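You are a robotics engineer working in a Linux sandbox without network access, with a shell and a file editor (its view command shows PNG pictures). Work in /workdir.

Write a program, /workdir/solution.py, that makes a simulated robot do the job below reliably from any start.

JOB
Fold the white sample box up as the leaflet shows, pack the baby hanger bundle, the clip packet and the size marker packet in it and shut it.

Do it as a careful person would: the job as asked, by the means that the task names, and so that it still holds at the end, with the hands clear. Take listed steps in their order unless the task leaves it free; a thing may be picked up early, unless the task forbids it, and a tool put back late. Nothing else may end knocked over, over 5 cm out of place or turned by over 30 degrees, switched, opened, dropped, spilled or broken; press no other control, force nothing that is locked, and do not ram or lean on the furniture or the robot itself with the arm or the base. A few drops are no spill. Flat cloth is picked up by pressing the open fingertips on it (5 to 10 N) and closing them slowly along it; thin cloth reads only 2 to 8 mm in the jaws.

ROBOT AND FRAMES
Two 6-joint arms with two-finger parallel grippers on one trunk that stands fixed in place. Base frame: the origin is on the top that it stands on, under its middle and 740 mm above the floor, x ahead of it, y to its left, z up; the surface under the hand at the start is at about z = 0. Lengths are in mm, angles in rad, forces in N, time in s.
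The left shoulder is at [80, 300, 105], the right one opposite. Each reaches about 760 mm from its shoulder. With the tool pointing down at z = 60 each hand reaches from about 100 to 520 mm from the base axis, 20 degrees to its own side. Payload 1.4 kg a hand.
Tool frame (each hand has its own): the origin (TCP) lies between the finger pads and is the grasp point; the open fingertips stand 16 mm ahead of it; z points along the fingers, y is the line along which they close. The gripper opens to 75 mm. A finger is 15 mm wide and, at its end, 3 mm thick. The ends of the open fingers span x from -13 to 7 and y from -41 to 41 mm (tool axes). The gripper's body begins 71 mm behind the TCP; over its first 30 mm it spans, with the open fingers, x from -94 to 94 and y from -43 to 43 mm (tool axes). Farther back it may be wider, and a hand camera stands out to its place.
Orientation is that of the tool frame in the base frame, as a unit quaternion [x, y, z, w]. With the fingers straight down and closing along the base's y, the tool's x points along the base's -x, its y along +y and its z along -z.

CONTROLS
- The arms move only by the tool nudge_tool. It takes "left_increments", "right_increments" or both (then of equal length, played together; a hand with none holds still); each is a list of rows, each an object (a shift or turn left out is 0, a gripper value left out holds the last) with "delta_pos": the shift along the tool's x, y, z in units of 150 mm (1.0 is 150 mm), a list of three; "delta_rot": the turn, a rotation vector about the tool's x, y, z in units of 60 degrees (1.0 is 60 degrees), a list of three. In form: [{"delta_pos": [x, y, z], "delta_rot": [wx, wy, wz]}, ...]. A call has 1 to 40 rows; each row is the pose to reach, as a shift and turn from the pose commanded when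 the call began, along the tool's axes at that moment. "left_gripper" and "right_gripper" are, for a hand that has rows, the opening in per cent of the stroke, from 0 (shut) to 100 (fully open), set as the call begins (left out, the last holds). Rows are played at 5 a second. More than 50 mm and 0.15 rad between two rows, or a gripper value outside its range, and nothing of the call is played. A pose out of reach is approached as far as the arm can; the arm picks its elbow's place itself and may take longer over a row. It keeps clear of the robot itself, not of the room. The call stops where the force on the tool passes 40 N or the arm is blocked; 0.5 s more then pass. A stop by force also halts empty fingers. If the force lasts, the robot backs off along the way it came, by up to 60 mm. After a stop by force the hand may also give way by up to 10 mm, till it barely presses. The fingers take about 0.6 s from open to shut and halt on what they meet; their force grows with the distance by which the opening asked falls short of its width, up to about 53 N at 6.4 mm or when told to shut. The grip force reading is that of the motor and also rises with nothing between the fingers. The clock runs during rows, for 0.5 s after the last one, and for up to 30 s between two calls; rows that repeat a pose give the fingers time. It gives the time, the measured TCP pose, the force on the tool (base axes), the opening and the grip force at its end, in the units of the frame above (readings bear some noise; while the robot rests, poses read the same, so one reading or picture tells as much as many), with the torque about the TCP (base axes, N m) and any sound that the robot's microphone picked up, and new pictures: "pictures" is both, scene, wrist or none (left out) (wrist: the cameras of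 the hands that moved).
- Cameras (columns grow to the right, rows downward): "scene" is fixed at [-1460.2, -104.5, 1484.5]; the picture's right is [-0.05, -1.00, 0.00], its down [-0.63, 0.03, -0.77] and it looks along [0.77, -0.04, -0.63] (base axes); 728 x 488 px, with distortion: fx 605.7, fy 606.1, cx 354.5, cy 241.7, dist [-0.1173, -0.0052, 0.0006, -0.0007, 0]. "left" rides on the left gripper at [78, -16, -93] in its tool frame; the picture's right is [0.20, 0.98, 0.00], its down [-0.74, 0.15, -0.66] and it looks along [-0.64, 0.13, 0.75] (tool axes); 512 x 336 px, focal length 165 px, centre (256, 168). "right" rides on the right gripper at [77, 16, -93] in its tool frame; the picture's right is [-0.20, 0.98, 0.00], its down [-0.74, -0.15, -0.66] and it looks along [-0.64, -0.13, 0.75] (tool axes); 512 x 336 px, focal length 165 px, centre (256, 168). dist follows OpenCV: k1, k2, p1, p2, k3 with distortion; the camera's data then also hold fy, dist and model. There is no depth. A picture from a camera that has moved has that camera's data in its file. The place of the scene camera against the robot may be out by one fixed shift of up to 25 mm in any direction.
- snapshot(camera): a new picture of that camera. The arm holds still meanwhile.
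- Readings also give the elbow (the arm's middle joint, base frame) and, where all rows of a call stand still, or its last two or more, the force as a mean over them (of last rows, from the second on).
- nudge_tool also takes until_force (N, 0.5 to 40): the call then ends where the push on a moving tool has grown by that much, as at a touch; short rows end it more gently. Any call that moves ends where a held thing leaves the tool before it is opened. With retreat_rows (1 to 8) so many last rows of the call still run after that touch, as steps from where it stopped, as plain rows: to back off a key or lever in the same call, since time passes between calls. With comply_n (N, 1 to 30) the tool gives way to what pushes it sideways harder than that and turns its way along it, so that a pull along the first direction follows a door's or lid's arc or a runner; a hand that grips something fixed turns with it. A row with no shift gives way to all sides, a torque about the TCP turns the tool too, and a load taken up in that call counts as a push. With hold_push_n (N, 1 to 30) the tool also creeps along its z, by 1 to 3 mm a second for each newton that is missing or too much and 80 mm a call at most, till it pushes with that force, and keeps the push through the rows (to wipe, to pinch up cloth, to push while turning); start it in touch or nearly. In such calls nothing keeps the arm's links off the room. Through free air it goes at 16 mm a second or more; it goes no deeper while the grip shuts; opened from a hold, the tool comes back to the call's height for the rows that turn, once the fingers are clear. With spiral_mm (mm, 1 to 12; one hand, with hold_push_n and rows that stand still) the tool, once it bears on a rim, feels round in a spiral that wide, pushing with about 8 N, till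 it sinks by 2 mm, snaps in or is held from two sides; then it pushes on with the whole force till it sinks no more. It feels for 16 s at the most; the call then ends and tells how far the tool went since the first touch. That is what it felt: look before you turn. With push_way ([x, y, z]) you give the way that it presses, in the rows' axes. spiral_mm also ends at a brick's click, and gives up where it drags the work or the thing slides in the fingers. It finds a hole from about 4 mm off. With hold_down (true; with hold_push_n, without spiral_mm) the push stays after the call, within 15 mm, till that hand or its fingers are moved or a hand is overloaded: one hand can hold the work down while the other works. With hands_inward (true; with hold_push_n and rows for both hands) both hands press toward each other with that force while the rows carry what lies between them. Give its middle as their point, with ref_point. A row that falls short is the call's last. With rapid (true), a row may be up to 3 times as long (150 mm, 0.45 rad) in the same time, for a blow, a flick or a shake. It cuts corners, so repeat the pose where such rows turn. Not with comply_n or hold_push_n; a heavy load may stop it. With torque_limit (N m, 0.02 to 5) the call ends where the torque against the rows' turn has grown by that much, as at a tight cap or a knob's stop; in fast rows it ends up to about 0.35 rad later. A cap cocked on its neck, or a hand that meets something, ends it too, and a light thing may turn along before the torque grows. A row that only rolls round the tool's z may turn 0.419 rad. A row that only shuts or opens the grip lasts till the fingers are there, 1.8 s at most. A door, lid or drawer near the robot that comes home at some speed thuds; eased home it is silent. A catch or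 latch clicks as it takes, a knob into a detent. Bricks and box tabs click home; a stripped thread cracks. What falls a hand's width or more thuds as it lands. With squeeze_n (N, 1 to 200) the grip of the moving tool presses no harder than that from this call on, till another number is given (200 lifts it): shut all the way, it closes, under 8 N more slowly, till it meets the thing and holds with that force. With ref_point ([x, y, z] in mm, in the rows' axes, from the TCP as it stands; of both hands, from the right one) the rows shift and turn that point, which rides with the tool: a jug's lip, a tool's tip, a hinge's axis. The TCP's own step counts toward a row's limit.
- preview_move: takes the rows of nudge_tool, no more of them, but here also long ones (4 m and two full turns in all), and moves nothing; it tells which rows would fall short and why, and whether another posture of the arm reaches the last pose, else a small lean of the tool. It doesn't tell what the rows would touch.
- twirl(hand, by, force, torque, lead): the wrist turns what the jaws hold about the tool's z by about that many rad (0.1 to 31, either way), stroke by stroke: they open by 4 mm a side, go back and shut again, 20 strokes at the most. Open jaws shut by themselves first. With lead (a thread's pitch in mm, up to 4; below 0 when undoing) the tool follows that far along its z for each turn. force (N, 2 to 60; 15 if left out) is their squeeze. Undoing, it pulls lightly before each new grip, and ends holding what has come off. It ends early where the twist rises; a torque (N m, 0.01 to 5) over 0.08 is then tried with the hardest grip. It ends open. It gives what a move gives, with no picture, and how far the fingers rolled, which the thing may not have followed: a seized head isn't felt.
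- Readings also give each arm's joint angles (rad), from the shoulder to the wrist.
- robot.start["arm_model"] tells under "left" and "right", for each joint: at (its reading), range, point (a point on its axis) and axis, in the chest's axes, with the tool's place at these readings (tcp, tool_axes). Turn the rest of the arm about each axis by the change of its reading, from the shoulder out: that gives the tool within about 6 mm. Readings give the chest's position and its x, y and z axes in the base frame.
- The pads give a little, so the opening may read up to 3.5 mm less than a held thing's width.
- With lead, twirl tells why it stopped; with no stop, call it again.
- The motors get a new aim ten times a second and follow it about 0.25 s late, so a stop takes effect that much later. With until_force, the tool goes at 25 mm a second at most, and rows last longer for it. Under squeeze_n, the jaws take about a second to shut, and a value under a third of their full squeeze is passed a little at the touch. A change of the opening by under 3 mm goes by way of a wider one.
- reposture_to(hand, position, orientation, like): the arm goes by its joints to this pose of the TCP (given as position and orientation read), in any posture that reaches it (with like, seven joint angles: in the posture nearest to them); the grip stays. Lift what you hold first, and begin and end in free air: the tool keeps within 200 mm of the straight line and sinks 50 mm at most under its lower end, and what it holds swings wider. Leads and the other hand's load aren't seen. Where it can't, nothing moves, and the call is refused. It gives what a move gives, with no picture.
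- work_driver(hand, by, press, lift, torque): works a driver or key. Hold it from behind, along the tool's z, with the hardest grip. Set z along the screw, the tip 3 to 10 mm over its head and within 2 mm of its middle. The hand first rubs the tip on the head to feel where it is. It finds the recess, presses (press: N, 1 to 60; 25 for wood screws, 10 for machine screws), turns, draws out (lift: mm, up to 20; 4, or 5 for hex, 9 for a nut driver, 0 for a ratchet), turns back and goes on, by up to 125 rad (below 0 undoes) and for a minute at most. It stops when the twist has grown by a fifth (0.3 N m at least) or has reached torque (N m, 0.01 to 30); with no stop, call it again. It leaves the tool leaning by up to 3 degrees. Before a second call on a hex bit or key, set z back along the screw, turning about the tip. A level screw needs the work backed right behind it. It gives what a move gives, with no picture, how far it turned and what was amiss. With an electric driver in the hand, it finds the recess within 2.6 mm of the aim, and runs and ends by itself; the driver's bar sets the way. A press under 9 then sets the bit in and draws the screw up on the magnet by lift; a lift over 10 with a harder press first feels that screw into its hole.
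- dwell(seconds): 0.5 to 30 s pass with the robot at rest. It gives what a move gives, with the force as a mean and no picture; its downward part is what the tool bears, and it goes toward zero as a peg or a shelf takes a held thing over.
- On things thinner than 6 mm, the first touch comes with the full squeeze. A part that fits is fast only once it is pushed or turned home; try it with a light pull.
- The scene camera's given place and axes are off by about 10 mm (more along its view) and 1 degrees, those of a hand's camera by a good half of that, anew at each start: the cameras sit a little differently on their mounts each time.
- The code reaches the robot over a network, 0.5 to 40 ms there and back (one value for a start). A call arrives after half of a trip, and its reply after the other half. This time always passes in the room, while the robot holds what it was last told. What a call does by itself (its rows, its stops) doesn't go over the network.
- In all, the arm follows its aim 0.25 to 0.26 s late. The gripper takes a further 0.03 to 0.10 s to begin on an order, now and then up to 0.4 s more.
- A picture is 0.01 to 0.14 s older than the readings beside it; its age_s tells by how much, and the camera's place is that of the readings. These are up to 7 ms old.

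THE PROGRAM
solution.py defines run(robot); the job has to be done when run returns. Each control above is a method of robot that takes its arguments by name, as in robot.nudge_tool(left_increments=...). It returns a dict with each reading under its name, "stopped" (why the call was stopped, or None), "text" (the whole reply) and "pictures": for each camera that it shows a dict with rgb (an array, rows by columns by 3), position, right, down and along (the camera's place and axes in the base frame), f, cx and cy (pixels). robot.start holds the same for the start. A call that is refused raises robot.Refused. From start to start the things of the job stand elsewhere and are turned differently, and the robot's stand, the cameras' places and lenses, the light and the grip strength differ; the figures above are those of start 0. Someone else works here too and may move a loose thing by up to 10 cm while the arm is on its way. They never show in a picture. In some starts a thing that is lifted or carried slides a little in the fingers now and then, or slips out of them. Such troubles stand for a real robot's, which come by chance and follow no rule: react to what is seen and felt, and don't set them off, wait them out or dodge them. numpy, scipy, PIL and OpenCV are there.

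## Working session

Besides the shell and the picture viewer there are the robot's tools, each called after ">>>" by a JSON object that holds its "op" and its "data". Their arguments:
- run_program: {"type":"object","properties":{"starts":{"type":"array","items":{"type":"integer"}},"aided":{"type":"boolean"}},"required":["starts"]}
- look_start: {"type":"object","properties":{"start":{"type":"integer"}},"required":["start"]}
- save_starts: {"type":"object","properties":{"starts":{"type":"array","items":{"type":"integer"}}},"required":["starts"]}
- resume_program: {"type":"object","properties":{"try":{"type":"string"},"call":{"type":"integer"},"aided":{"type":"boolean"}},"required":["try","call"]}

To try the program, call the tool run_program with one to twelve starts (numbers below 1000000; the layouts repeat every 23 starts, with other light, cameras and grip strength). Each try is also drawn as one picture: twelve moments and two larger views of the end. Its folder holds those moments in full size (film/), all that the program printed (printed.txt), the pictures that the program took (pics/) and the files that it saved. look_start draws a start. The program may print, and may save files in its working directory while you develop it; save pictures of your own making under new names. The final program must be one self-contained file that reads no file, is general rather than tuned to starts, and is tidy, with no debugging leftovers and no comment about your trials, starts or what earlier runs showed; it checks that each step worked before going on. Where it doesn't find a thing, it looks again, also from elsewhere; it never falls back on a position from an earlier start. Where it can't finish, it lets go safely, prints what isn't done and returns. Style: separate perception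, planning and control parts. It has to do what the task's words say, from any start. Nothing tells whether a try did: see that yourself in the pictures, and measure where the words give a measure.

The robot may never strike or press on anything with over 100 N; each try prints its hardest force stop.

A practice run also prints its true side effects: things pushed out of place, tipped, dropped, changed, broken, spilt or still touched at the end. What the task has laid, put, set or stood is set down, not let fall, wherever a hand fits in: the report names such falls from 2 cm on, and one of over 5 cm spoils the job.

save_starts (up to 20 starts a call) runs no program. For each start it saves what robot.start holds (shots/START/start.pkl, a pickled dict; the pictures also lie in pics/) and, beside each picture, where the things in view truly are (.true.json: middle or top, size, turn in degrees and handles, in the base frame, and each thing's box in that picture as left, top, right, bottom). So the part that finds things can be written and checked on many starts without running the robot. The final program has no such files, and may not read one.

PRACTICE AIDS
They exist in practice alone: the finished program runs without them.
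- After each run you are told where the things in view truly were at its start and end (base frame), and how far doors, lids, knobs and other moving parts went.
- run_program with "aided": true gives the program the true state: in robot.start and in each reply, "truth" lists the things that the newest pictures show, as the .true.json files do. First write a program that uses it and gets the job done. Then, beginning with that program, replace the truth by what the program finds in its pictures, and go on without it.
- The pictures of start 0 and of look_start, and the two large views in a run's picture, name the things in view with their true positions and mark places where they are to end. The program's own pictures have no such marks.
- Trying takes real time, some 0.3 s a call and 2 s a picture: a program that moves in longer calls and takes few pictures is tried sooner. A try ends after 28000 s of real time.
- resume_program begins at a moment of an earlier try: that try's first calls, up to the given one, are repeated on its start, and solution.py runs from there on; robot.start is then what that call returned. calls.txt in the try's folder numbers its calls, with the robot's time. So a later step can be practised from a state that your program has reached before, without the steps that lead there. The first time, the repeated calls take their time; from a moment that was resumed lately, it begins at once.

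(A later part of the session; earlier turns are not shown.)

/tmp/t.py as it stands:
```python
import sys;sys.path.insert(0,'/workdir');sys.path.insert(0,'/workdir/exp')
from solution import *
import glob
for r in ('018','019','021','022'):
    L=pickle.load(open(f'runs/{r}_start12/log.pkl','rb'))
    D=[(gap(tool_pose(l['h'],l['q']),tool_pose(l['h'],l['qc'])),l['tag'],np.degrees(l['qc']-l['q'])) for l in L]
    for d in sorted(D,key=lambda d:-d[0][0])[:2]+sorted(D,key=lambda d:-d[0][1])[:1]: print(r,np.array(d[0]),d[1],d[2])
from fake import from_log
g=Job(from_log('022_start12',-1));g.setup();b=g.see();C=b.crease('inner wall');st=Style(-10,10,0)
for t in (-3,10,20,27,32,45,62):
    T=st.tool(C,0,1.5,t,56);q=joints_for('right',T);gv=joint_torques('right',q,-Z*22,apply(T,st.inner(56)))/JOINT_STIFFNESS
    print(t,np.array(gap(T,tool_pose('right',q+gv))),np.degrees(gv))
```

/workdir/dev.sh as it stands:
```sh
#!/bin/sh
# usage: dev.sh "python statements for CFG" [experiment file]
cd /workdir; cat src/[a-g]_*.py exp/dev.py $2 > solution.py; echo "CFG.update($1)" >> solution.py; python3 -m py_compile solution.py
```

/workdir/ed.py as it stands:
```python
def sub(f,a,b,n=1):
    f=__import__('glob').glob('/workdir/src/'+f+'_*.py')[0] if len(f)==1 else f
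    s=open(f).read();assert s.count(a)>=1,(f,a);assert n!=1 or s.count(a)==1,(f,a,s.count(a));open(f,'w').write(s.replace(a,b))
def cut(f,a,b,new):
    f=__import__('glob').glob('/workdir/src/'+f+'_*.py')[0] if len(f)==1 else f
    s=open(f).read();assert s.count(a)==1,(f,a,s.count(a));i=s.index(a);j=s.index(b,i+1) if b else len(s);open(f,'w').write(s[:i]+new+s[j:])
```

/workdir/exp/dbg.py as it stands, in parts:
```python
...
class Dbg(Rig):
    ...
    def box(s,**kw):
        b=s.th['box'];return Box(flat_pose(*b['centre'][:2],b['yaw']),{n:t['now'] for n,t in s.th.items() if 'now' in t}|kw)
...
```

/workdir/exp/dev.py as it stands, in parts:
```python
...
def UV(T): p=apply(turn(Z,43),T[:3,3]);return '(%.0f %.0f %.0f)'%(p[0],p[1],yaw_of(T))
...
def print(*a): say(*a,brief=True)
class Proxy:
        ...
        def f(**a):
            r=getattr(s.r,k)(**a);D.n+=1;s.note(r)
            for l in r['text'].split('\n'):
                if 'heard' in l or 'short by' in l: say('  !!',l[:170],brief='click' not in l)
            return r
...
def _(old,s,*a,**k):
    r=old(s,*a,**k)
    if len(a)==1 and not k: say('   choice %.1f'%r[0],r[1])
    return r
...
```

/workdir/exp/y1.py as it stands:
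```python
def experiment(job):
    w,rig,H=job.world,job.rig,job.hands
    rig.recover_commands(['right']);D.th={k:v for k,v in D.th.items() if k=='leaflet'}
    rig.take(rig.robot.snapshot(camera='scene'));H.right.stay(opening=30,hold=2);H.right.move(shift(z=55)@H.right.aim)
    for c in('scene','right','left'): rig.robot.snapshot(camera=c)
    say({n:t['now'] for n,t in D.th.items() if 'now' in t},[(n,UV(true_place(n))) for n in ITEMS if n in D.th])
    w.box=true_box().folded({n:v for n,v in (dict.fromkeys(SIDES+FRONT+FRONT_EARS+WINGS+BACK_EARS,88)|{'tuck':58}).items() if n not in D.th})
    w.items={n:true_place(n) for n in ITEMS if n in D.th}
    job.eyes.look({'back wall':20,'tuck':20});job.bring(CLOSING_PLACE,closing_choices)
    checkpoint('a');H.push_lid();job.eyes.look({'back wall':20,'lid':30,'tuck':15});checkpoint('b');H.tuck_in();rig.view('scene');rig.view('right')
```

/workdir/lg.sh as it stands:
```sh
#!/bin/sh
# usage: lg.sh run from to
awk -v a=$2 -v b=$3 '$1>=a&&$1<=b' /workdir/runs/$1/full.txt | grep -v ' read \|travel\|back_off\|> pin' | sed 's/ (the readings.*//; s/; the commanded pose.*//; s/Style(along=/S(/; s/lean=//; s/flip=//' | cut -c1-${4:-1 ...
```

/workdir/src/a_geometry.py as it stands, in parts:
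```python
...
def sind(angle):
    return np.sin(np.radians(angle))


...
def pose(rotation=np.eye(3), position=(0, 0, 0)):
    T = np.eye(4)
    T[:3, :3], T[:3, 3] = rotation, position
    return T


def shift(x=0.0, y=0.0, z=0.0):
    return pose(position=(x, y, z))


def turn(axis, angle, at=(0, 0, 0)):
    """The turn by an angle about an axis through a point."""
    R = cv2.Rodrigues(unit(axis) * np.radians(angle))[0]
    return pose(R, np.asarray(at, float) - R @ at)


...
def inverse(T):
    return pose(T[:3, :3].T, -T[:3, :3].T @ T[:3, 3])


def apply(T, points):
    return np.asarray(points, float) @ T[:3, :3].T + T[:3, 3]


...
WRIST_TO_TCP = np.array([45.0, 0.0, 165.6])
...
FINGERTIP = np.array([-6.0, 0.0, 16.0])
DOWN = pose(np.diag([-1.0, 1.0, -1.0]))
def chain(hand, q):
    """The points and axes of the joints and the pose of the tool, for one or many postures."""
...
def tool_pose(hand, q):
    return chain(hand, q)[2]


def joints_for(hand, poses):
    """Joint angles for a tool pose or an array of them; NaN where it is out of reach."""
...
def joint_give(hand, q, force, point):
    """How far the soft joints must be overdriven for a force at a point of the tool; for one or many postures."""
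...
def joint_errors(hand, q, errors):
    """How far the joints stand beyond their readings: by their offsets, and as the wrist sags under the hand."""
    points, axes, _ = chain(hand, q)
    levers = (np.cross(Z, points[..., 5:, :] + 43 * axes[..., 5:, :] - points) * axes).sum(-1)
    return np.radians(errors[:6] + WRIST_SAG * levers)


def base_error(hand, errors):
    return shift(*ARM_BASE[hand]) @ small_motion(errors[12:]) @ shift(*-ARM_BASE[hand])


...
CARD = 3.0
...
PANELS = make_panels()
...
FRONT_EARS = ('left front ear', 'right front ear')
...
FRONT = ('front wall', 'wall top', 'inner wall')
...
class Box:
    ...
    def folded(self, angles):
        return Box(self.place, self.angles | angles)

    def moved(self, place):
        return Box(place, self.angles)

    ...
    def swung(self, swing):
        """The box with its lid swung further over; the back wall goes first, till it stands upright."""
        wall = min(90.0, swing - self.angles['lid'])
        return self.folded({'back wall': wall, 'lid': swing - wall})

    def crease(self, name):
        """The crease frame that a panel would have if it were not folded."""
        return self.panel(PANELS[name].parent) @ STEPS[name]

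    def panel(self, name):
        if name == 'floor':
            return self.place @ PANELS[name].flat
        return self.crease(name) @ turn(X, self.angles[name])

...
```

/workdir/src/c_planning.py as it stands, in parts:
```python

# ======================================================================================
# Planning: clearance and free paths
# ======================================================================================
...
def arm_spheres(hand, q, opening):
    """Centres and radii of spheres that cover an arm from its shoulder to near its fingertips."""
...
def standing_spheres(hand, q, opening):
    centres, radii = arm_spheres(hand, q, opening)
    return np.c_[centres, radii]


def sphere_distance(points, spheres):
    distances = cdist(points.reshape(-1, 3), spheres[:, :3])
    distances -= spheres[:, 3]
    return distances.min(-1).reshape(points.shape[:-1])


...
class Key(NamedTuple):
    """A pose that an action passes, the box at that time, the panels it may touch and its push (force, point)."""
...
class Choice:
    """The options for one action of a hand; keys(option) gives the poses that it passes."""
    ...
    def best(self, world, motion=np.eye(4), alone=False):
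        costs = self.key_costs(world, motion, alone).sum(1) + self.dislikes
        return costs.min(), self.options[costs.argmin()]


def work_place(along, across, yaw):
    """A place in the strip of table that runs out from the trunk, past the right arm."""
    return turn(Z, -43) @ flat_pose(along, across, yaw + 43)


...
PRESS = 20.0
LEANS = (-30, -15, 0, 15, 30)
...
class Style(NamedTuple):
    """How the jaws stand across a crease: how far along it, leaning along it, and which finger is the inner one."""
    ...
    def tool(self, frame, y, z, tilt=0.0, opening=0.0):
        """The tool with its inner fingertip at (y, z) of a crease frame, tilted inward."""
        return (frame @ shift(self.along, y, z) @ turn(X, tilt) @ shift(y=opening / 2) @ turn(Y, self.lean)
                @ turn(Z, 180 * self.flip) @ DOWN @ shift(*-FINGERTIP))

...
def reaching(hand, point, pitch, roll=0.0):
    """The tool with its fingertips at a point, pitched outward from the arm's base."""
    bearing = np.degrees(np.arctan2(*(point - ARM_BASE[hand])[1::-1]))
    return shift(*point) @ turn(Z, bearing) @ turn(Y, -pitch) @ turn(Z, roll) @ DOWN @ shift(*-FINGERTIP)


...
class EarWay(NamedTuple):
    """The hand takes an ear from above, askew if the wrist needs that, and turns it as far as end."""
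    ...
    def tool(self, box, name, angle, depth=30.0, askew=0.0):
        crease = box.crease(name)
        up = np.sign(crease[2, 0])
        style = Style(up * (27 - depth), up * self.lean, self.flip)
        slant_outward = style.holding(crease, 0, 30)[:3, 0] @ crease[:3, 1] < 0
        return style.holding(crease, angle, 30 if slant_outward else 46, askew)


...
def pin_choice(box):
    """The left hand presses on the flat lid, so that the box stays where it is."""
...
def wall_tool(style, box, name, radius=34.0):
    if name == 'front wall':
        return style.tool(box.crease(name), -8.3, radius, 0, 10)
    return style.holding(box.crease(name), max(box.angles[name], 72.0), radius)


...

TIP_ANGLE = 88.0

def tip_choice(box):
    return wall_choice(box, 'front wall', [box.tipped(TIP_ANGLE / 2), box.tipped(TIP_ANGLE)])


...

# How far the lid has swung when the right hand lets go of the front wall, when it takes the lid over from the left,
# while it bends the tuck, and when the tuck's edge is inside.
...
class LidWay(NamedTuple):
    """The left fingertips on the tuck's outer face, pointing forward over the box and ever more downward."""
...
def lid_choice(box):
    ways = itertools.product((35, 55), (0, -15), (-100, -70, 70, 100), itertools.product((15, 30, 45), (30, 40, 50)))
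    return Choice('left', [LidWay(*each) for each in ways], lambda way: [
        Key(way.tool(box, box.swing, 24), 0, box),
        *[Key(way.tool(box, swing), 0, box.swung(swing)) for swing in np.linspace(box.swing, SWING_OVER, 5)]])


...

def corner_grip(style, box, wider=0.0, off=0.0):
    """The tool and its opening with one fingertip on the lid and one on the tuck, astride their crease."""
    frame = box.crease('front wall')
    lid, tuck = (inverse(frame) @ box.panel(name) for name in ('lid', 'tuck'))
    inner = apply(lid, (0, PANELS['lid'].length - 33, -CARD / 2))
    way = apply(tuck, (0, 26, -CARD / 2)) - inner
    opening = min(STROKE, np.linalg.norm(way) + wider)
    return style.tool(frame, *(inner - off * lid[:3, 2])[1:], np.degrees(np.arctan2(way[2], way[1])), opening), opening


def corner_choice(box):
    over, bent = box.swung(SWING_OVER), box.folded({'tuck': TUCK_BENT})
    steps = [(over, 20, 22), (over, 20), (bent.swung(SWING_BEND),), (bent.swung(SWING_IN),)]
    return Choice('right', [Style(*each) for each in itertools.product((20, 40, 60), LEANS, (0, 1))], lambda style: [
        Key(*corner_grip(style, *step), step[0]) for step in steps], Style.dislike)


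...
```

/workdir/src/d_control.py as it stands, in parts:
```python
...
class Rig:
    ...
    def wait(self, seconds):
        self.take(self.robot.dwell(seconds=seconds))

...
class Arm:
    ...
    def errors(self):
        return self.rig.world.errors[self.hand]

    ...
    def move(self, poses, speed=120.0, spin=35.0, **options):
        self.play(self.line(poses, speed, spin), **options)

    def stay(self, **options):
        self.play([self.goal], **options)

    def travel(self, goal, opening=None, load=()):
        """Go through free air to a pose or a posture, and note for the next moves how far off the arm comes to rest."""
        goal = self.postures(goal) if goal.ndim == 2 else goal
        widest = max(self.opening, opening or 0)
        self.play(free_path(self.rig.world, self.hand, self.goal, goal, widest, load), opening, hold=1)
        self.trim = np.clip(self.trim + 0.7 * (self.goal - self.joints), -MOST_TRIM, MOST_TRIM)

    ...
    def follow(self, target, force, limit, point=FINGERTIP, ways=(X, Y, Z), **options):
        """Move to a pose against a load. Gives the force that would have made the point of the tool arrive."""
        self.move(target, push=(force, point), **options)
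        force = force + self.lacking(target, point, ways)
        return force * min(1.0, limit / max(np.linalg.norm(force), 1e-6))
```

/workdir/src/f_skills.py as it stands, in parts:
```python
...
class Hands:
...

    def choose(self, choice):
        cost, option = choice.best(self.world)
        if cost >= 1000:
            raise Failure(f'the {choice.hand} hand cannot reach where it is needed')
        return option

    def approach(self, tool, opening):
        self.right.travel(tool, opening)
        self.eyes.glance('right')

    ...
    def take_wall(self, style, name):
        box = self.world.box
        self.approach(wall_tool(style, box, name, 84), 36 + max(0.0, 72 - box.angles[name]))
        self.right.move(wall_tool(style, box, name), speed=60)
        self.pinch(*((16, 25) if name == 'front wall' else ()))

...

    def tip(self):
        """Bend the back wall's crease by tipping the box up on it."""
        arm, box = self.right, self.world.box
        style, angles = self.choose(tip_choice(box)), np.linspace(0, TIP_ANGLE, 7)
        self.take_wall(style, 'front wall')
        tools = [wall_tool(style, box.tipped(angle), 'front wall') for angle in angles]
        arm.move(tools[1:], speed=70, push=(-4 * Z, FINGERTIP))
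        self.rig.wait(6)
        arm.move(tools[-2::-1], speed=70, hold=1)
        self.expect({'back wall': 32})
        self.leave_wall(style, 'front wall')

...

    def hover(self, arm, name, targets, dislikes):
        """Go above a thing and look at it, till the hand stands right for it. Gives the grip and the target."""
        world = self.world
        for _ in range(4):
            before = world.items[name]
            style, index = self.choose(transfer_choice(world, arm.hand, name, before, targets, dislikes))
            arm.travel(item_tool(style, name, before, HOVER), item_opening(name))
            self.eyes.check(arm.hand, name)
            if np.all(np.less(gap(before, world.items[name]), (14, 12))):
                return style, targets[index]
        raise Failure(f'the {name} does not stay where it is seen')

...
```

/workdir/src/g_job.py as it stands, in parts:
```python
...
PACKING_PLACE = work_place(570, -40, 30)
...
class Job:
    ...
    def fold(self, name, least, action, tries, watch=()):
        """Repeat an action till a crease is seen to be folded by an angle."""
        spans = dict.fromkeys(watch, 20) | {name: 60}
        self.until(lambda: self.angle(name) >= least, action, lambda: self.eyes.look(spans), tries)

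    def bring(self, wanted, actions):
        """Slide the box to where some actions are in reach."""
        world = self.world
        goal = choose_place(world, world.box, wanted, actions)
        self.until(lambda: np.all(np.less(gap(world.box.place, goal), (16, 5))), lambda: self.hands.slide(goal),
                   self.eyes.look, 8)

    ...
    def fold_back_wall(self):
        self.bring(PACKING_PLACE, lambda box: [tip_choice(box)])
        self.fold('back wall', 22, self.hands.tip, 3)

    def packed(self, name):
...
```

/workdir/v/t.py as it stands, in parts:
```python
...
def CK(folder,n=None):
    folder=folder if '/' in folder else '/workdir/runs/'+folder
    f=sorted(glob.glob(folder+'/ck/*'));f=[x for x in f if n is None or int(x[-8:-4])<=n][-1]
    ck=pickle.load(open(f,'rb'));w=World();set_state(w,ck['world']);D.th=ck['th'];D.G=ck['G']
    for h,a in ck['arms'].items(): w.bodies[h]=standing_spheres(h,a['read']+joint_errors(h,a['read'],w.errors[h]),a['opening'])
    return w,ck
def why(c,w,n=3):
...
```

```bash
cd /workdir && grep -n "pin_choice" -A0 src/*.py; cat v/h.py - > v/t.py <<'E'
for run_,n in (('059_start8',407),('059_start5',339),('059_start5',512),('059_start2',534)):
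    w,ck=CK(run_,n);print(run_,ck['n'],ck['tag'],UV(w.box.place))
    c=pin_choice(w.box);cost,o=c.best(w);print(cost,o)
    T=reaching('left',apply(w.box.place,(*o[0],3)),o[1]);q=joints_for('left',inverse(base_error('left',w.errors['left']))@T)
    g=joint_give('left',q,-24*Z,FINGERTIP);cmd=q-joint_errors('left',q,w.errors['left'])+g
    print(np.degrees(q).round(),np.degrees(g).round(),'tip',apply(T,FINGERTIP).round(),'cmd tip',apply(tool_pose('left',cmd),FINGERTIP).round(),'cam',apply(tool_pose('left',cmd),(80,-16,-100)).round(),'palm',apply(tool_pose('left',cmd),(-94,0,-88)).round())
E
OPENBLAS_NUM_THREADS=1 python3 - < v/t.py
```

```text
src/c_planning.py:518:def pin_choice(box):
--
src/f_skills.py:67:            spot, pitch = self.choose(pin_choice(box))
--
src/g_job.py:144:        self.bring(BACK_PLACE, lambda box: ears_choices(box, BACK_EARS) + [pin_choice(box)])
059_start8 407 pin (479 -93 48)
0.17500000000000002 ((50, 240), 35)
[-81.  33.  92.  20.  -1.  -0.] [0. 5. 3. 9. 0. 0.] tip [ 141. -197.    3.] cmd tip [ 129. -158.  -55.] cam [ 99. -36.  18.] palm [ 128. -200.   74.]
059_start5 338 pin (513 -110 46)
0.325 ((80, 280), 25)
[-81.  35.  84.  36.  -0.  -2.] [0. 6. 4. 7. 0. 0.] tip [ 152. -179.    3.] cmd tip [ 129. -122.  -56.] cam [ 89. -23.  42.] palm [ 145. -188.   62.]
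059_start5 512 back_off (515 -115 46)
0.17638870528344078 ((50, 240), 35)
[-81.  39.  82.  24.   0.  -2.] [0. 5. 3. 9. 0. 0.] tip [ 161. -232.    3.] cmd tip [ 139. -177.  -59.] cam [ 96. -62.  19.] palm [ 150. -221.   70.]
059_start2 534 bend_ear (547 -70 42)
0.125 ((50, 240), 25)
[-71.  49.  61.  45.  -1.   0.] [0. 6. 4. 7. 0. 0.] tip [ 230. -211.    3.] cmd tip [ 213. -142.  -67.] cam [167. -54.  39.] palm [ 241. -213.   46.]
```

```bash
cd /workdir && cat v/h.py - > v/t.py <<'E'
def rep(tag,q):
    P,A,T=chain('left',q);f=lambda p:(np.hypot(*p[:2]).round(),p[2].round())
    seg=lambda a,b:min([f(a+(b-a)*s) for s in np.linspace(0,1,21)])
    print(tag,np.degrees(q).round(1),'fore %.0f z%.0f'%seg(P[2],P[3]),'link %.0f z%.0f'%seg(P[3],P[4]),'wrist-tcp %.0f z%.0f'%seg(P[4],T[:3,3]),'cam %.0f z%.0f'%f(apply(T,(80,-16,-93))))
for run_,ns in (('059_start8',(409,420,429,436,443)),('059_start5',(340,512))):
    for n in ns:
        w,ck=CK(run_,n);rep(f'short {ck["n"]}',ck['arms']['left']['read'])
for run_,n in (('059_start8',407),('059_start5',339),('059_start5',512)):
    w,ck=CK(run_,n);cost,o=pin_choice(w.box).best(w)
    T=reaching('left',apply(w.box.place,(*o[0],3)),o[1]);q=joints_for('left',inverse(base_error('left',w.errors['left']))@T)
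    rep('wanted',q-joint_errors('left',q,w.errors['left'])+joint_give('left',q,-24*Z,FINGERTIP))
for run_,n in (('059_start5',400),('059_start5',480),('059_start20',430),('059_start20',540),('059_start2',400),('058_start12',400)):
    w,ck=CK(run_,n);rep(f'ok {ck["n"]}',joints_for('left',ck['arms']['left']['command']))
E
OPENBLAS_NUM_THREADS=1 python3 - < v/t.py; grep -h "would meet" runs/*/full.txt runs/*/printed.txt | sed 's/.*!!//; s/.*(row [0-9]*://; s/short by.*//' | sort | uniq -c
```

```text
short 409 [-81.   29.1  88.4  23.8   0.9   3.7] fore 106 z303 link 150 z276 wrist-tcp 186 z218 cam 141 z83
short 420 [-82.5  31.3  92.3  14.1   1.2   3.3] fore 99 z279 link 144 z245 wrist-tcp 184 z190 cam 144 z52
short 429 [-82.3  39.8  74.   35.5   0.6   3.6] fore 100 z288 link 179 z264 wrist-tcp 211 z200 cam 148 z73
short 436 [-82.5  31.   92.   16.    1.    3.6] fore 99 z281 link 144 z248 wrist-tcp 182 z192 cam 140 z54
short 443 [-82.3  32.1  89.7  18.7   1.    3.6] fore 100 z286 link 149 z250 wrist-tcp 187 z193 cam 142 z57
short 340 [-80.5  31.6  80.4  40.6   1.1  -4. ] fore 109 z310 link 163 z294 wrist-tcp 190 z228 cam 117 z106
short 512 [-80.6  36.9  82.3  22.6   1.4  -4. ] fore 108 z286 link 173 z249 wrist-tcp 211 z191 cam 155 z57
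wanted [-82.1  37.   95.1  25.3   1.1   3.6] fore 100 z256 link 150 z196 wrist-tcp 173 z127 cam 107 z12
wanted [-80.7  40.1  88.1  41.4   0.9  -3.9] fore 108 z260 link 172 z199 wrist-tcp 170 z-42 cam 93 z35
wanted [-80.7  42.8  85.4  31.    1.   -3.9] fore 108 z257 link 179 z194 wrist-tcp 201 z116 cam 116 z13
ok 398 [-80.8  41.   86.1  30.7   0.8  -3.8] fore 107 z264 link 175 z204 wrist-tcp 198 z135 cam 115 z21
ok 476 [-80.8  41.   86.1  30.7   0.8  -3.8] fore 107 z264 link 175 z204 wrist-tcp 198 z135 cam 115 z21
ok 430 [-74.8  61.   51.9  69.7  -0.    3. ] fore 136 z229 link 261 z119 wrist-tcp 220 z-45 cam 158 z52
ok 527 [-74.2  60.8  54.1  67.8  -1.5   1.7] fore 140 z226 link 262 z110 wrist-tcp 217 z-53 cam 156 z44
ok 387 [-75.5  46.8  78.2  58.   -0.4   0.9] fore 133 z258 link 214 z120 wrist-tcp 175 z-43 cam 125 z55
ok 392 [-79.2  43.1  83.8  46.6   1.3  -1.7] fore 115 z258 link 188 z195 wrist-tcp 176 z-45 cam 106 z38
      7  the arm would meet the other arm; 
     38  the arm would meet the robot's body; 
```

```bash
cd /workdir
sed -i "s/rig.take(rig.robot.snapshot(camera='scene'))/rig.robot.snapshot(camera='scene')/" exp/y1.py && ./dev.sh "last=11,resume=('058_start12',74)" exp/y1.py
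```

```text
(no output)
```

>>> {"op": "resume_program", "data": {"try": "052_start12", "call": 469, "aided": true}}

```text
start 12: the program ran to its end; ended at 1101 s after 43 calls; force stops 0; side effects: samples front is still touched; samples inner is still touched; samples flap is still touched; picture: runs/061_start12/film.png
truly, at the start (base frame, mm): white sample box middle [320.0, -315.0, 2.0], turned 53.0 degrees; baby hanger bundle middle [210.0, 102.0, 8.0], turned 49.0 degrees; white sample box inside top [319.0, -314.0, 3.0], turned 53.0 degrees; clip packet middle [310.0, 314.0, 9.0], turned -21.0 degrees; size marker packet middle [537.0, -549.0, 9.0], turned -139.0 degrees; white sample box right side middle [405.0, -203.0, 2.0], turned to 0.0 degrees (shut 90.0, open 0.0); white sample box front wall middle [417.0, -388.0, 2.0], turned to -0.0 degrees (shut 90.0, open 0.0); white sample box right front ear middle [499.0, -274.0, 2.0], turned to -0.0 degrees (shut 90.0, open 0.0); white sample box wall top middle [443.0, -408.0, 2.0], turned to -0.0 degrees (shut 90.0, open 0.0); white sample box inner wall middle [468.0, -427.0, 2.0], turned to -0.0 degrees (shut 90.0, open 0.0); white sample box back wall middle [224.0, -242.0, 2.0], turned to -0.0 degrees (shut 90.0, open 0.0); white sample box right back ear middle [311.0, -132.0, 2.0], turned to 0.0 degrees (shut 90.0, open 0.0); leaflet middle [572.0, -137.0, 133.0], turned -34.0 degrees; white sample box left side middle [236.0, -427.0, 2.0], turned to 0.0 degrees (shut 90.0, open 0.0); white sample box left front ear middle [330.0, -498.0, 2.0], turned to -0.0 degrees (shut 90.0, open 0.0); white sample box left back ear middle [142.0, -356.0, 2.0], turned to 0.0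 degrees (shut 90.0, open 0.0)
truly, at the end (base frame, mm): white sample box middle [271.0, -278.0, 2.0], turned 33.0 degrees; baby hanger bundle middle [210.0, 102.0, 8.0], turned 49.0 degrees; white sample box inside top [270.0, -277.0, 3.0], turned 33.0 degrees; clip packet middle [310.0, 314.0, 9.0], turned -21.0 degrees; size marker packet middle [559.0, -602.0, 9.0], turned -133.0 degrees; white sample box wall top middle [319.0, -352.0, 60.0], turned to 83.9 degrees (shut 90.0, open 0.0); white sample box inner wall middle [317.0, -350.0, 32.0], turned to 96.5 degrees (shut 90.0, open 0.0); white sample box front wall middle [320.0, -355.0, 31.0], turned to 89.6 degrees (shut 90.0, open 0.0); white sample box lid flap middle [263.0, -266.0, 222.0], turned to 79.3 degrees (shut 90.0, open 0.0); white sample box lid middle [235.0, -223.0, 142.0], turned to 17.1 degrees (shut 90.0, open 0.0); white sample box right lid wing middle [338.0, -184.0, 139.0], turned to 89.6 degrees (shut 90.0, open 0.0); white sample box left side middle [176.0, -339.0, 31.0], turned to 89.1 degrees (shut 90.0, open 0.0); white sample box right side middle [365.0, -217.0, 31.0], turned to 89.1 degrees (shut 90.0, open 0.0); white sample box left lid wing middle [159.0, -299.0, 139.0], turned to 94.7 degrees (shut 90.0, open 0.0); white sample box back wall middle [221.0, -201.0, 31.0], turned to 90.4 degrees (shut 90.0, open 0.0); white sample box left back ear middle [153.0, -249.0, 31.0], turned to 90.0 degrees (shut 90.0, open 0.0)
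truly, parts that move: white sample box right side turns from 90 (shut) to 0 (open) degrees: 0 at the start, 0 to 89.1 on the way, 89.1 at the end; white sample box front wall turns from 90 (shut) to 0 (open) degrees: -0 at the start, -0 to 89.6 on the way, 89.6 at the end; white sample box right front ear turns from 90 (shut) to 0 (open) degrees: -0 at the start, -0 to -0 on the way, -0 at the end; white sample box wall top turns from 90 (shut) to 0 (open) degrees: -0 at the start, -0 to 85.4 on the way, 83.9 at the end; white sample box inner wall turns from 90 (shut) to 0 (open) degrees: -0 at the start, -0 to 96.5 on the way, 96.5 at the end; white sample box back wall turns from 90 (shut) to 0 (open) degrees: -0 at the start, -0 to 90.4 on the way, 90.4 at the end; white sample box right back ear turns from 90 (shut) to 0 (open) degrees: 0 at the start, 0 to 86.2 on the way, 86.2 at the end; white sample box left side turns from 90 (shut) to 0 (open) degrees: 0 at the start, 0 to 89.1 on the way, 89.1 at the end
88 BAD look err(-1.2 1.5 0.4) llw95+4 lfe0+88 rfe0+88 rbe85+3
102 BAD look err(-0.7 0.9 -0.3) llw95+4 lfe0+88 rlw90+9 rfe0+88 rbe85-3
116   !! left hand out of reach, approached as far as the arm can: row 3 (row 3: the arm would meet the other arm; short by 7.0 mm and 0.0 rad)
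117 FAIL step 2 Failure('a move fell short') [('experiment', 2741), ('push_lid', 2335), ('follow', 1879), ('move', 1848), ('play', 1845), ('send', 1753)]
117 sim 1101 real 103 cpu 8 mem 215
```

```bash
cd /workdir; ./lg.sh 061_start12 74 120 170; ls runs/061_start12 runs/061_start12/ck; tail -3 runs/061_start12/calls.txt
```

```text
79   r:experiment:2735 tip[21 -88 33] e[0 0 0]0d F[-1 -1 0] g29.6 (505 -32 30) fw=90 wt=84 iw=95 bw=31 l=-1 ls=89 llw=95 lbe=86 rs=89 rlw=90 rbe=85
80   r:experiment:2735 tip[22 -91 84] e[1 -3 -4]0d F[0 -1 -3] g29.6 
83 {'inner wall': 95.2, 'front wall': 89.5, 'wall top': 84.1, 'right side': 89.1, 'left side': 89.1, 'right back ear': 85.2, 'left back ear': 85.9, 'back wall': 31.3, 'li
88 BAD look err(-1.2 1.5 0.4) llw95+4 lfe0+88 rfe0+88 rbe85+3
88  > slide (390 -15 33)
88  > rest left
93   r:take_wall:2298 tip[110 29 36] e[0 -1 0]0d F[1 0 2] g35.6 
94   r:pinch:2067 tip[112 28 35] e[1 -2 0]0d F[0 0 4] g2.1 (504 -33 30)
95   r:slide:2311 tip[112 29 36] e[3 -4 0]1d F[5 -4 1] g2.1 (395 -13 33)
96   r:leave_wall:2302 tip[110 30 34] e[2 -2 -1]1d F[3 -3 1] g28.5 
97   r:leave_wall:2303 tip[112 30 86] e[3 -3 -2]1d F[0 -1 -2] g28.5 
102 BAD look err(-0.7 0.9 -0.3) llw95+4 lfe0+88 rlw90+9 rfe0+88 rbe85-3
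102  > push_lid
102    choice 0.1 S(0, 0, 1)
102    choice 16.7 LidWay(along=35, yaw=0, roll=-100, pitches=(45, 30))
106   r:take_wall:2298 tip[-1 -86 36] e[0 1 1]1d F[-1 -1 1] g36.2 
107   r:pinch:2067 tip[0 -88 34] e[0 0 -2]1d F[-1 1 2] g9.1 (393 -13 33) iw=96
109   l:push_lid:2335 tip[38 280 155] e[1 1 1]0d F[1 5 -2] g0.0  t=67
110   l:push_lid:2335 tip[38 243 191] e[2 -1 2]1d F[3 4 -4] g0.0  l=1 t=65
111   l:push_lid:2335 tip[37 203 217] e[1 0 0]0d F[2 4 -4] g0.0  bw=57 l=2 t=63 lbe=87
112   l:push_lid:2335 tip[37 158 235] e[1 2 0]0d F[1 5 -3] g0.0  bw=67 l=4
113   l:push_lid:2335 tip[37 108 244] e[1 1 1]0d F[2 6 -3] g0.0  bw=78 l=6 lbe=89
114   l:push_lid:2335 tip[36 64 243] e[1 2 2]0d F[2 7 -3] g0.0  bw=87 l=7
115   l:push_lid:2335 tip[36 27 234] e[1 2 2]0d F[1 8 -2] g0.0  bw=90 l=14 lbe=90
116   !! left hand out of reach, approached as far as the arm can: row 3 (row 3: the arm would meet the other arm; short by 7.0 mm and 0.0 rad)
117   l:push_lid:2335 tip[33 0 223] e[0 0 0]0d F[0 0 1] g0.0  l=17 t=79
117 FAIL step 2 Failure('a move fell short') [('experiment', 2741), ('push_lid', 2335), ('follow', 1879), ('move', 1848), ('play', 1845), ('send', 1753)]
117 Traceback (most recent call last):
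117 sim 1101 real 103 cpu 8 mem 215
runs/061_start12:
calls.txt
ck
film
film.png
full.txt
log.pkl
pics
printed.txt
solution.py
views

runs/061_start12/ck:
0088.pkl
0102.pkl
510 1099.1 s nudge_tool
511 1100.2 s nudge_tool
512 1101.3 s nudge_tool
```

View /workdir/runs/061_start12/film.png

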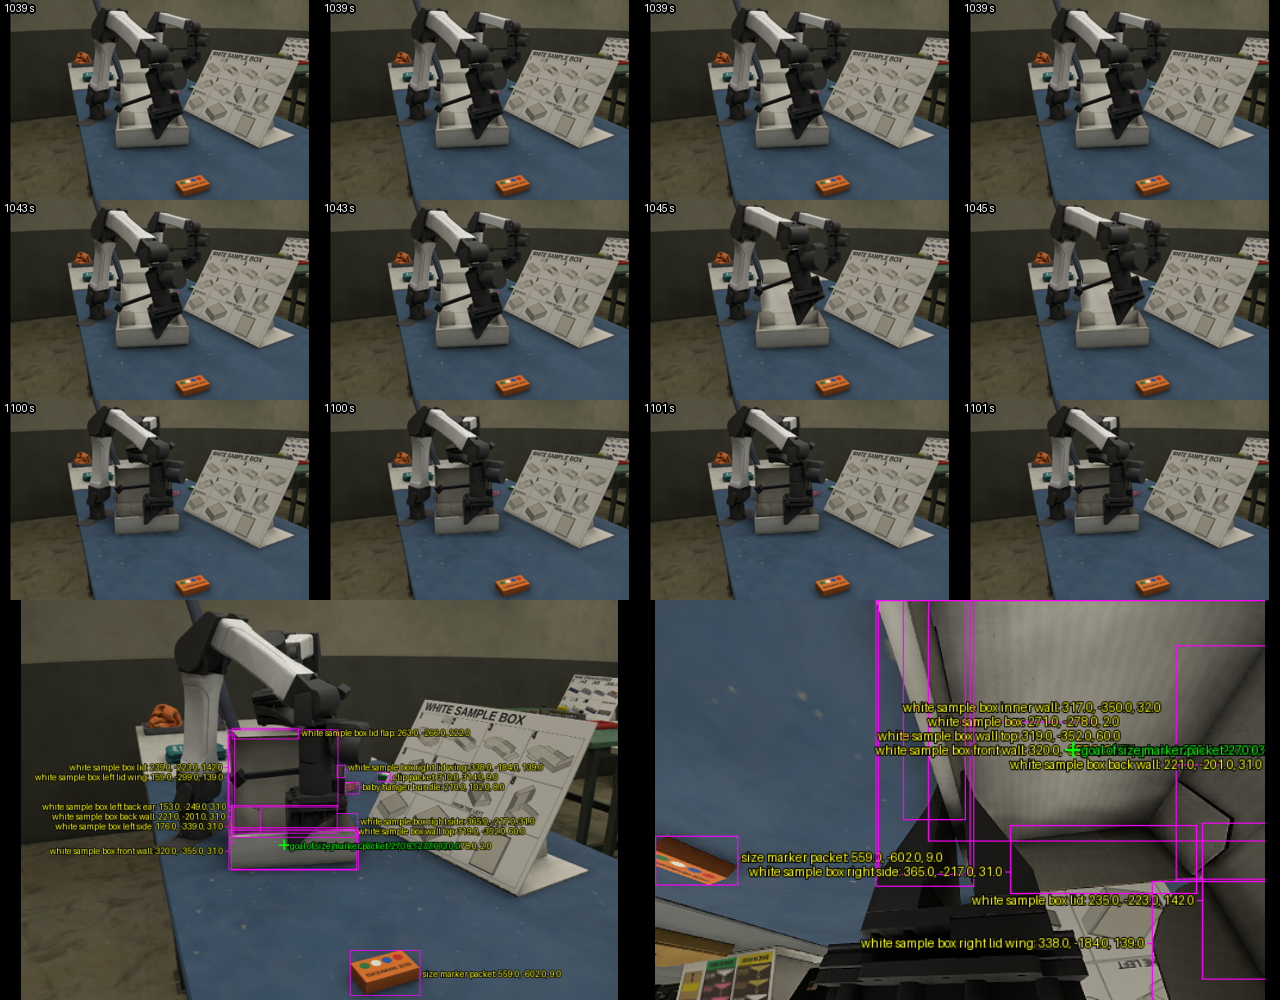

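```bash
cd /workdir && cat v/h.py - > v/t.py <<'E'
w,ck=CK('061_start12',102);print(UV(w.box.place),w.box.swing)
why(lid_choice(w.box),w)
c=lid_choice(w.box);print(c.best(w,alone=True))
# my own measure of the arm-arm distance where the robot fell short
T=LidWay(35,0,-100,(45,30)).tool(w.box,109);q=joints_for('left',T)
w.bodies['right']=standing_spheres('right',joints_for('right',wall_tool(Style(0,0,1),w.box,'front wall')),9)
cen,rad=arm_spheres('left',q,0);print((sphere_distance(cen,w.bodies['right'])-rad).min(),sphere_distance(apply(T,FINGERTIP)[None],w.bodies['right']))
w,ck=CK('059_start2',534)
T=EarWay(90,0,0,150).tool(w.box,'right back ear',8);q=joints_for('right',inverse(base_error('right',w.errors['right']))@T)
for nm,ql in (('read',ck['arms']['left']['read']),('cmd',joints_for('left',ck['arms']['left']['command']))):
    cen,rad=arm_spheres('right',q,0);d=sphere_distance(cen,standing_spheres('left',ql,0))-rad;print(nm,d.min(),d.argmin(),len(d))
E
OPENBLAS_NUM_THREADS=1 python3 - < v/t.py
```

```text
(394 -13 32) 30.06905973227852
LidWay(along=35, yaw=0, roll=-100, pitches=(45, 30)) cost [ 0.   0.   0.   0.   0.1 16.6] margin [40. 42. 36. 30. 27. 25.]
    q [-72.  42.  62.  17.  12.  93.] clear [38, 14, 24, 23, 7, -50] own [ 63.  70. 139. 209. 256. 276.]
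LidWay(along=35, yaw=0, roll=-70, pitches=(30, 30)) cost [ 0.   0.   0.   0.   0.5 16.4] margin [29. 31. 56. 58. 44. 27.]
    q [-72.  45.  53.  23.  12.  63.] clear [38, 16, 26, 22, 0, -51] own [ 30.  36. 112. 194. 260. 268.]
LidWay(along=35, yaw=0, roll=-100, pitches=(30, 30)) cost [ 0.   0.   0.   0.   0.4 16.6] margin [25. 27. 33. 29. 26. 25.]
    q [-103.  -32.  150.   12.   38.   73.] clear [44, 20, 26, 21, 1, -50] own [ 18.  24.  97. 175. 236. 276.]
(np.float64(0.020073766421488184), LidWay(along=55, yaw=0, roll=-100, pitches=(45, 40)))
61.16834160973906 [68.6]
read -12.730021430755478 38 54
cmd -11.426552577257624 38 54
```

```bash
cd /workdir && cat ed.py && python3 - <<'E'
from ed import *
cut('c',"TIP_ANGLE = 88.0","# ======================================================================================\n# Planning: shutting the lid","")
cut('c',"# How far the lid has swung when","def corner_grip",'''# How far the lid swings when it is first raised, where it then rests, and how far it has swung when the right hand lets
# go of the front wall, when it takes the lid over from the left, while it bends the tuck, and when the tuck is inside.
SWING_RAISED, SWING_REST = 86.0, 30.0
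SWING_FREE, SWING_OVER, SWING_BEND, SWING_IN = 118.0, 136.0, 152.0, 167.0
TUCK_BENT = 112.0


class LidWay(NamedTuple):
    """The left fingertips on the tuck's outer face, pointing forward over the box and downward."""
    along: float
    yaw: float
    roll: float
    pitches: tuple

    def tool(self, box, swing, off=0.0):
        point = apply(box.swung(swing).panel('tuck'), (self.along, 18, -CARD / 2 - off))
        pitch = np.interp(swing, (30, SWING_OVER), self.pitches)
        return (pose(box.place[:3, :3], point) @ turn(Z, self.yaw) @ turn(X, pitch - 90) @ turn(Z, self.roll - 90)
                @ DOWN @ shift(*-FINGERTIP))

    def start(self, box):
        """Just behind the tuck."""
        return shift(*30 * box.place[:3, 1] + 30 * sind(box.swing) * Z) @ self.tool(box, box.swing)


def lid_choice(box, last):
    ways = itertools.product((70, 80), (15, 0, -15), (-100, -70, 70, 100), itertools.product((15, 30, 45), (30, 40, 50)))
    return Choice('left', [LidWay(*each) for each in ways], lambda way: [
        Key(way.start(box), 0, box),
        *[Key(way.tool(box, swing), 0, box.swung(swing)) for swing in np.linspace(box.swing, last, 5)]],
        lambda way: 0.01 * abs(way.yaw))


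def floor_press_choice(box):
    """The right hand presses on the floor while the lid is first raised."""
    def keys(option):
        tool = reaching('right', apply(box.place, (*option[0], CARD)), *option[1:])
        return [Key(shift(z=80) @ tool, 0, box), Key(tool, 0, box.swung(SWING_RAISED), (), (-PRESS * Z, FINGERTIP))]
    return Choice('right', itertools.product(itertools.product((-40, 0), (-20, -40)), (-10, 0, 15), (0, 60, -60)), keys)


def raising_choices(box):
    return [floor_press_choice(box), lid_choice(box, SWING_RAISED)]


def anchor_tools(style, box):
    """The right hand on the front wall while the lid comes over, and its way out from under the lid."""
    above = wall_tool(style, box, 'front wall', 74)
    return [wall_tool(style, box, 'front wall'), above, shift(*-105 * box.place[:3, 1]) @ above]


def anchor_choice(box):
    touched, late = FRONT + FRONT_EARS, box.swung(SWING_FREE)
    return Choice('right', [Style(*each) for each in itertools.product((45, 60), LEANS, (0, 1))], lambda style: [
        Key(wall_tool(style, box, 'front wall', 84), 36, box, touched),
        *[Key(tool, 28, late, touched) for tool in anchor_tools(style, box)]],
        lambda style: 0.01 * abs(style.lean) + max(0.0, 50 + apply(
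            inverse(box.place) @ wall_tool(style, box, 'front wall'), -WRIST_TO_TCP)[0]) / 30)


''')
cut('c',"def corner_choice(box):","# ======================================================================================\n# Planning: the things to pack",'''LID_OPENING = 37.0


def lid_pressed(style, box):
    """The inner fingertip stays on the lid; the outer one comes down on the top of the front wall."""
    frame = box.crease('front wall')
    inner = apply(inverse(frame) @ box.panel('lid'), (0, PANELS['lid'].length - 33, -CARD / 2))
    return style.tool(frame, *inner[1:], 3, LID_OPENING)


def corner_choice(box):
    over, bent, shut = box.swung(SWING_OVER), box.folded({'tuck': TUCK_BENT}), box.folded({'tuck': 90.0}).swung(180)
    steps = [(over, 20, 22), (over, 20), (bent.swung(SWING_BEND),), (bent.swung(SWING_IN),)]
    return Choice('right', [Style(*each) for each in itertools.product((40, 55), LEANS, (0, 1))], lambda style: [
        *[Key(*corner_grip(style, *step), step[0]) for step in steps],
        Key(lid_pressed(style, shut), LID_OPENING, shut)], Style.dislike)


def closing_choices(box):
    return [anchor_choice(box), lid_choice(box, SWING_OVER), corner_choice(box)]


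''')
sub('f',"""    def choose(self, choice):
        cost, option = choice.best(self.world)
""","""    def choose(self, choice, alone=False):
        cost, option = choice.best(self.world, alone=alone)
""")
cut('f',"    def tip(self):","    def hover(",'''    def swing_lid(self, way, swings, force=np.zeros(3)):
        """The left fingertips push the lid through some angles. Gives the force that this takes."""
        for swing in swings:
            box = self.world.box.swung(swing)
            normal = box.panel('tuck')[:3, 2]
            force = self.left.follow(way.tool(box, swing), normal * (force @ normal), 5, ways=(normal,), speed=90, hold=1)
            self.world.box = box
        return force

    def raise_lid(self):
        """Fold the back wall up by the lid while the right hand presses on the floor, and let it spring back."""
        box = self.world.box
        spot, *slant = self.choose(floor_press_choice(box), alone=True)
        way, tool = self.choose(lid_choice(box, SWING_RAISED), alone=True), reaching('right', apply(box.place, (*spot, CARD)), *slant)
        self.approach(shift(z=80) @ tool, 0)
        self.right.move(shift(z=15) @ tool)
        self.right.move(shift(z=-5) @ tool, speed=35)
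        self.right.move(tool, push=(-PRESS * Z, FINGERTIP))
        self.left.travel(way.start(box), 0)
        self.swing_lid(way, np.linspace(box.swing, SWING_RAISED, 8))
        self.rig.wait(6)
        self.left.move([way.tool(box, swing) for swing in np.linspace(SWING_RAISED, SWING_REST, 5)[1:]], speed=90)
        self.world.box = box.swung(SWING_REST)
        self.left.move(shift(*25 * box.place[:3, 1] - 20 * Z) @ way.start(self.world.box))
        self.right.stay()
        self.right.move(shift(z=80) @ tool)

    def push_lid(self):
        """The left hand swings the lid over while the right one holds the box, and stays on it."""
        box = self.world.box
        style, way = self.choose(anchor_choice(box)), self.choose(lid_choice(box, SWING_OVER), alone=True)
        self.take_wall(style, 'front wall')
        self.left.travel(way.start(box), 0)
        force = self.swing_lid(way, np.linspace(box.swing, SWING_FREE, int((SWING_FREE - box.swing) / 12) + 2))
        self.right.stay(opening=30, hold=1)
        self.right.move(anchor_tools(style, box)[1:])
        self.swing_lid(way, np.linspace(SWING_FREE, SWING_OVER, 3)[1:], force)

    def tuck_in(self):
        """The right hand takes the lid over, bends the tuck between its fingers and presses it down into the box."""
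        arm, box = self.right, self.world.box
        style, forward = self.choose(corner_choice(box)), -box.place[:3, 1]
        push = (0.6 * forward - 1.3 * Z, FINGERTIP)
        self.approach(*corner_grip(style, box, 18, 22))
        arm.move(corner_grip(style, box, 18, -8)[0], speed=50, push=push)
        self.left.move(shift(*30 * Z - 20 * forward) @ self.left.aim, speed=70)
        self.left.move(shift(*10 * Z - 70 * forward) @ self.left.aim)
        box = box.swung(SWING_BEND)
        arm.move(corner_grip(style, box, 18)[0], speed=50, spin=20, push=push, hold=1)
        for angle in np.linspace(box.angles['tuck'], TUCK_BENT, 4):
            box = box.folded({'tuck': angle})
            tool, opening = corner_grip(style, box)
            arm.move(tool, speed=40, spin=20, opening=opening, push=push, hold=1)
        for swing in (160, SWING_IN):
            arm.move(corner_grip(style, box.swung(swing))[0], speed=40, spin=20, push=push, hold=1)
        arm.move(lid_pressed(style, box.swung(SWING_IN + 2)), speed=40, spin=25, opening=LID_OPENING, push=push, hold=1)
        self.world.box = box = box.folded({'tuck': 90.0}).swung(180)
        arm.move(lid_pressed(style, box), speed=25, push=(-4 * Z, FINGERTIP), hold=1)
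        arm.stay(push=(-14 * Z, FINGERTIP), hold=1)
        self.rig.wait(8)
        arm.stay()
        arm.move(shift(z=45) @ arm.aim, speed=40)

''')
sub('g',"""        self.bring(PACKING_PLACE, lambda box: [tip_choice(box)])
        self.fold('back wall', 22, self.hands.tip, 3)
""","""        self.bring(PACKING_PLACE, raising_choices)
        self.fold('back wall', 20, self.hands.raise_lid, 3)
""")
E
sed -i "s/if len(a)==1 and not k: say/if len(a)==1: say/" exp/dev.py
./dev.sh "last=11,resume=('058_start12',74)" exp/y1.py && cat v/h.py - > v/t.py <<'E'
w,ck=CK('061_start12',102);print(UV(w.box.place),w.box.swing)
for c in closing_choices(w.box): print(c.best(w,alone=True))
b=w.box.folded({'back wall':0,'lid':0,'tuck':66})
for p in ((570,-40,30),(540,-40,30),(510,-40,30),(570,-40,45),(600,-45,30)):
    print(p,[(round(x[0],1),x[1]) for x in (c.best(w,alone=True) for c in raising_choices(b.moved(work_place(*p))))])
E
OPENBLAS_NUM_THREADS=1 python3 - < v/t.py
```

```text
def sub(f,a,b,n=1):
    f=__import__('glob').glob('/workdir/src/'+f+'_*.py')[0] if len(f)==1 else f
    s=open(f).read();assert s.count(a)>=1,(f,a);assert n!=1 or s.count(a)==1,(f,a,s.count(a));open(f,'w').write(s.replace(a,b))
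def cut(f,a,b,new):
    f=__import__('glob').glob('/workdir/src/'+f+'_*.py')[0] if len(f)==1 else f
    s=open(f).read();assert s.count(a)==1,(f,a,s.count(a));i=s.index(a);j=s.index(b,i+1) if b else len(s);open(f,'w').write(s[:i]+new+s[j:])
(394 -13 32) 30.06905973227852
(np.float64(0.2882082259222635), Style(along=60, lean=15, flip=0))
(np.float64(0.021644823608891427), LidWay(along=70, yaw=0, roll=-100, pitches=(45, 40)))
(np.float64(1.4186473624962965), Style(along=40, lean=30, flip=1))
(570, -40, 30) [(np.float64(0.0), ((-40, -20), 0, 60)), (np.float64(1.6), LidWay(along=70, yaw=-15, roll=-100, pitches=(30, 30)))]
(540, -40, 30) [(np.float64(0.0), ((-40, -20), 0, 60)), (np.float64(0.9), LidWay(along=80, yaw=-15, roll=100, pitches=(30, 30)))]
(510, -40, 30) [(np.float64(0.0), ((-40, -20), 0, 60)), (np.float64(0.3), LidWay(along=70, yaw=0, roll=-100, pitches=(45, 30)))]
(570, -40, 45) [(np.float64(0.0), ((-40, -20), 0, 60)), (np.float64(0.5), LidWay(along=70, yaw=-15, roll=100, pitches=(30, 30)))]
(600, -45, 30) [(np.float64(0.0), ((-40, -20), 0, 60)), (np.float64(21.0), LidWay(along=80, yaw=15, roll=100, pitches=(15, 30)))]
```

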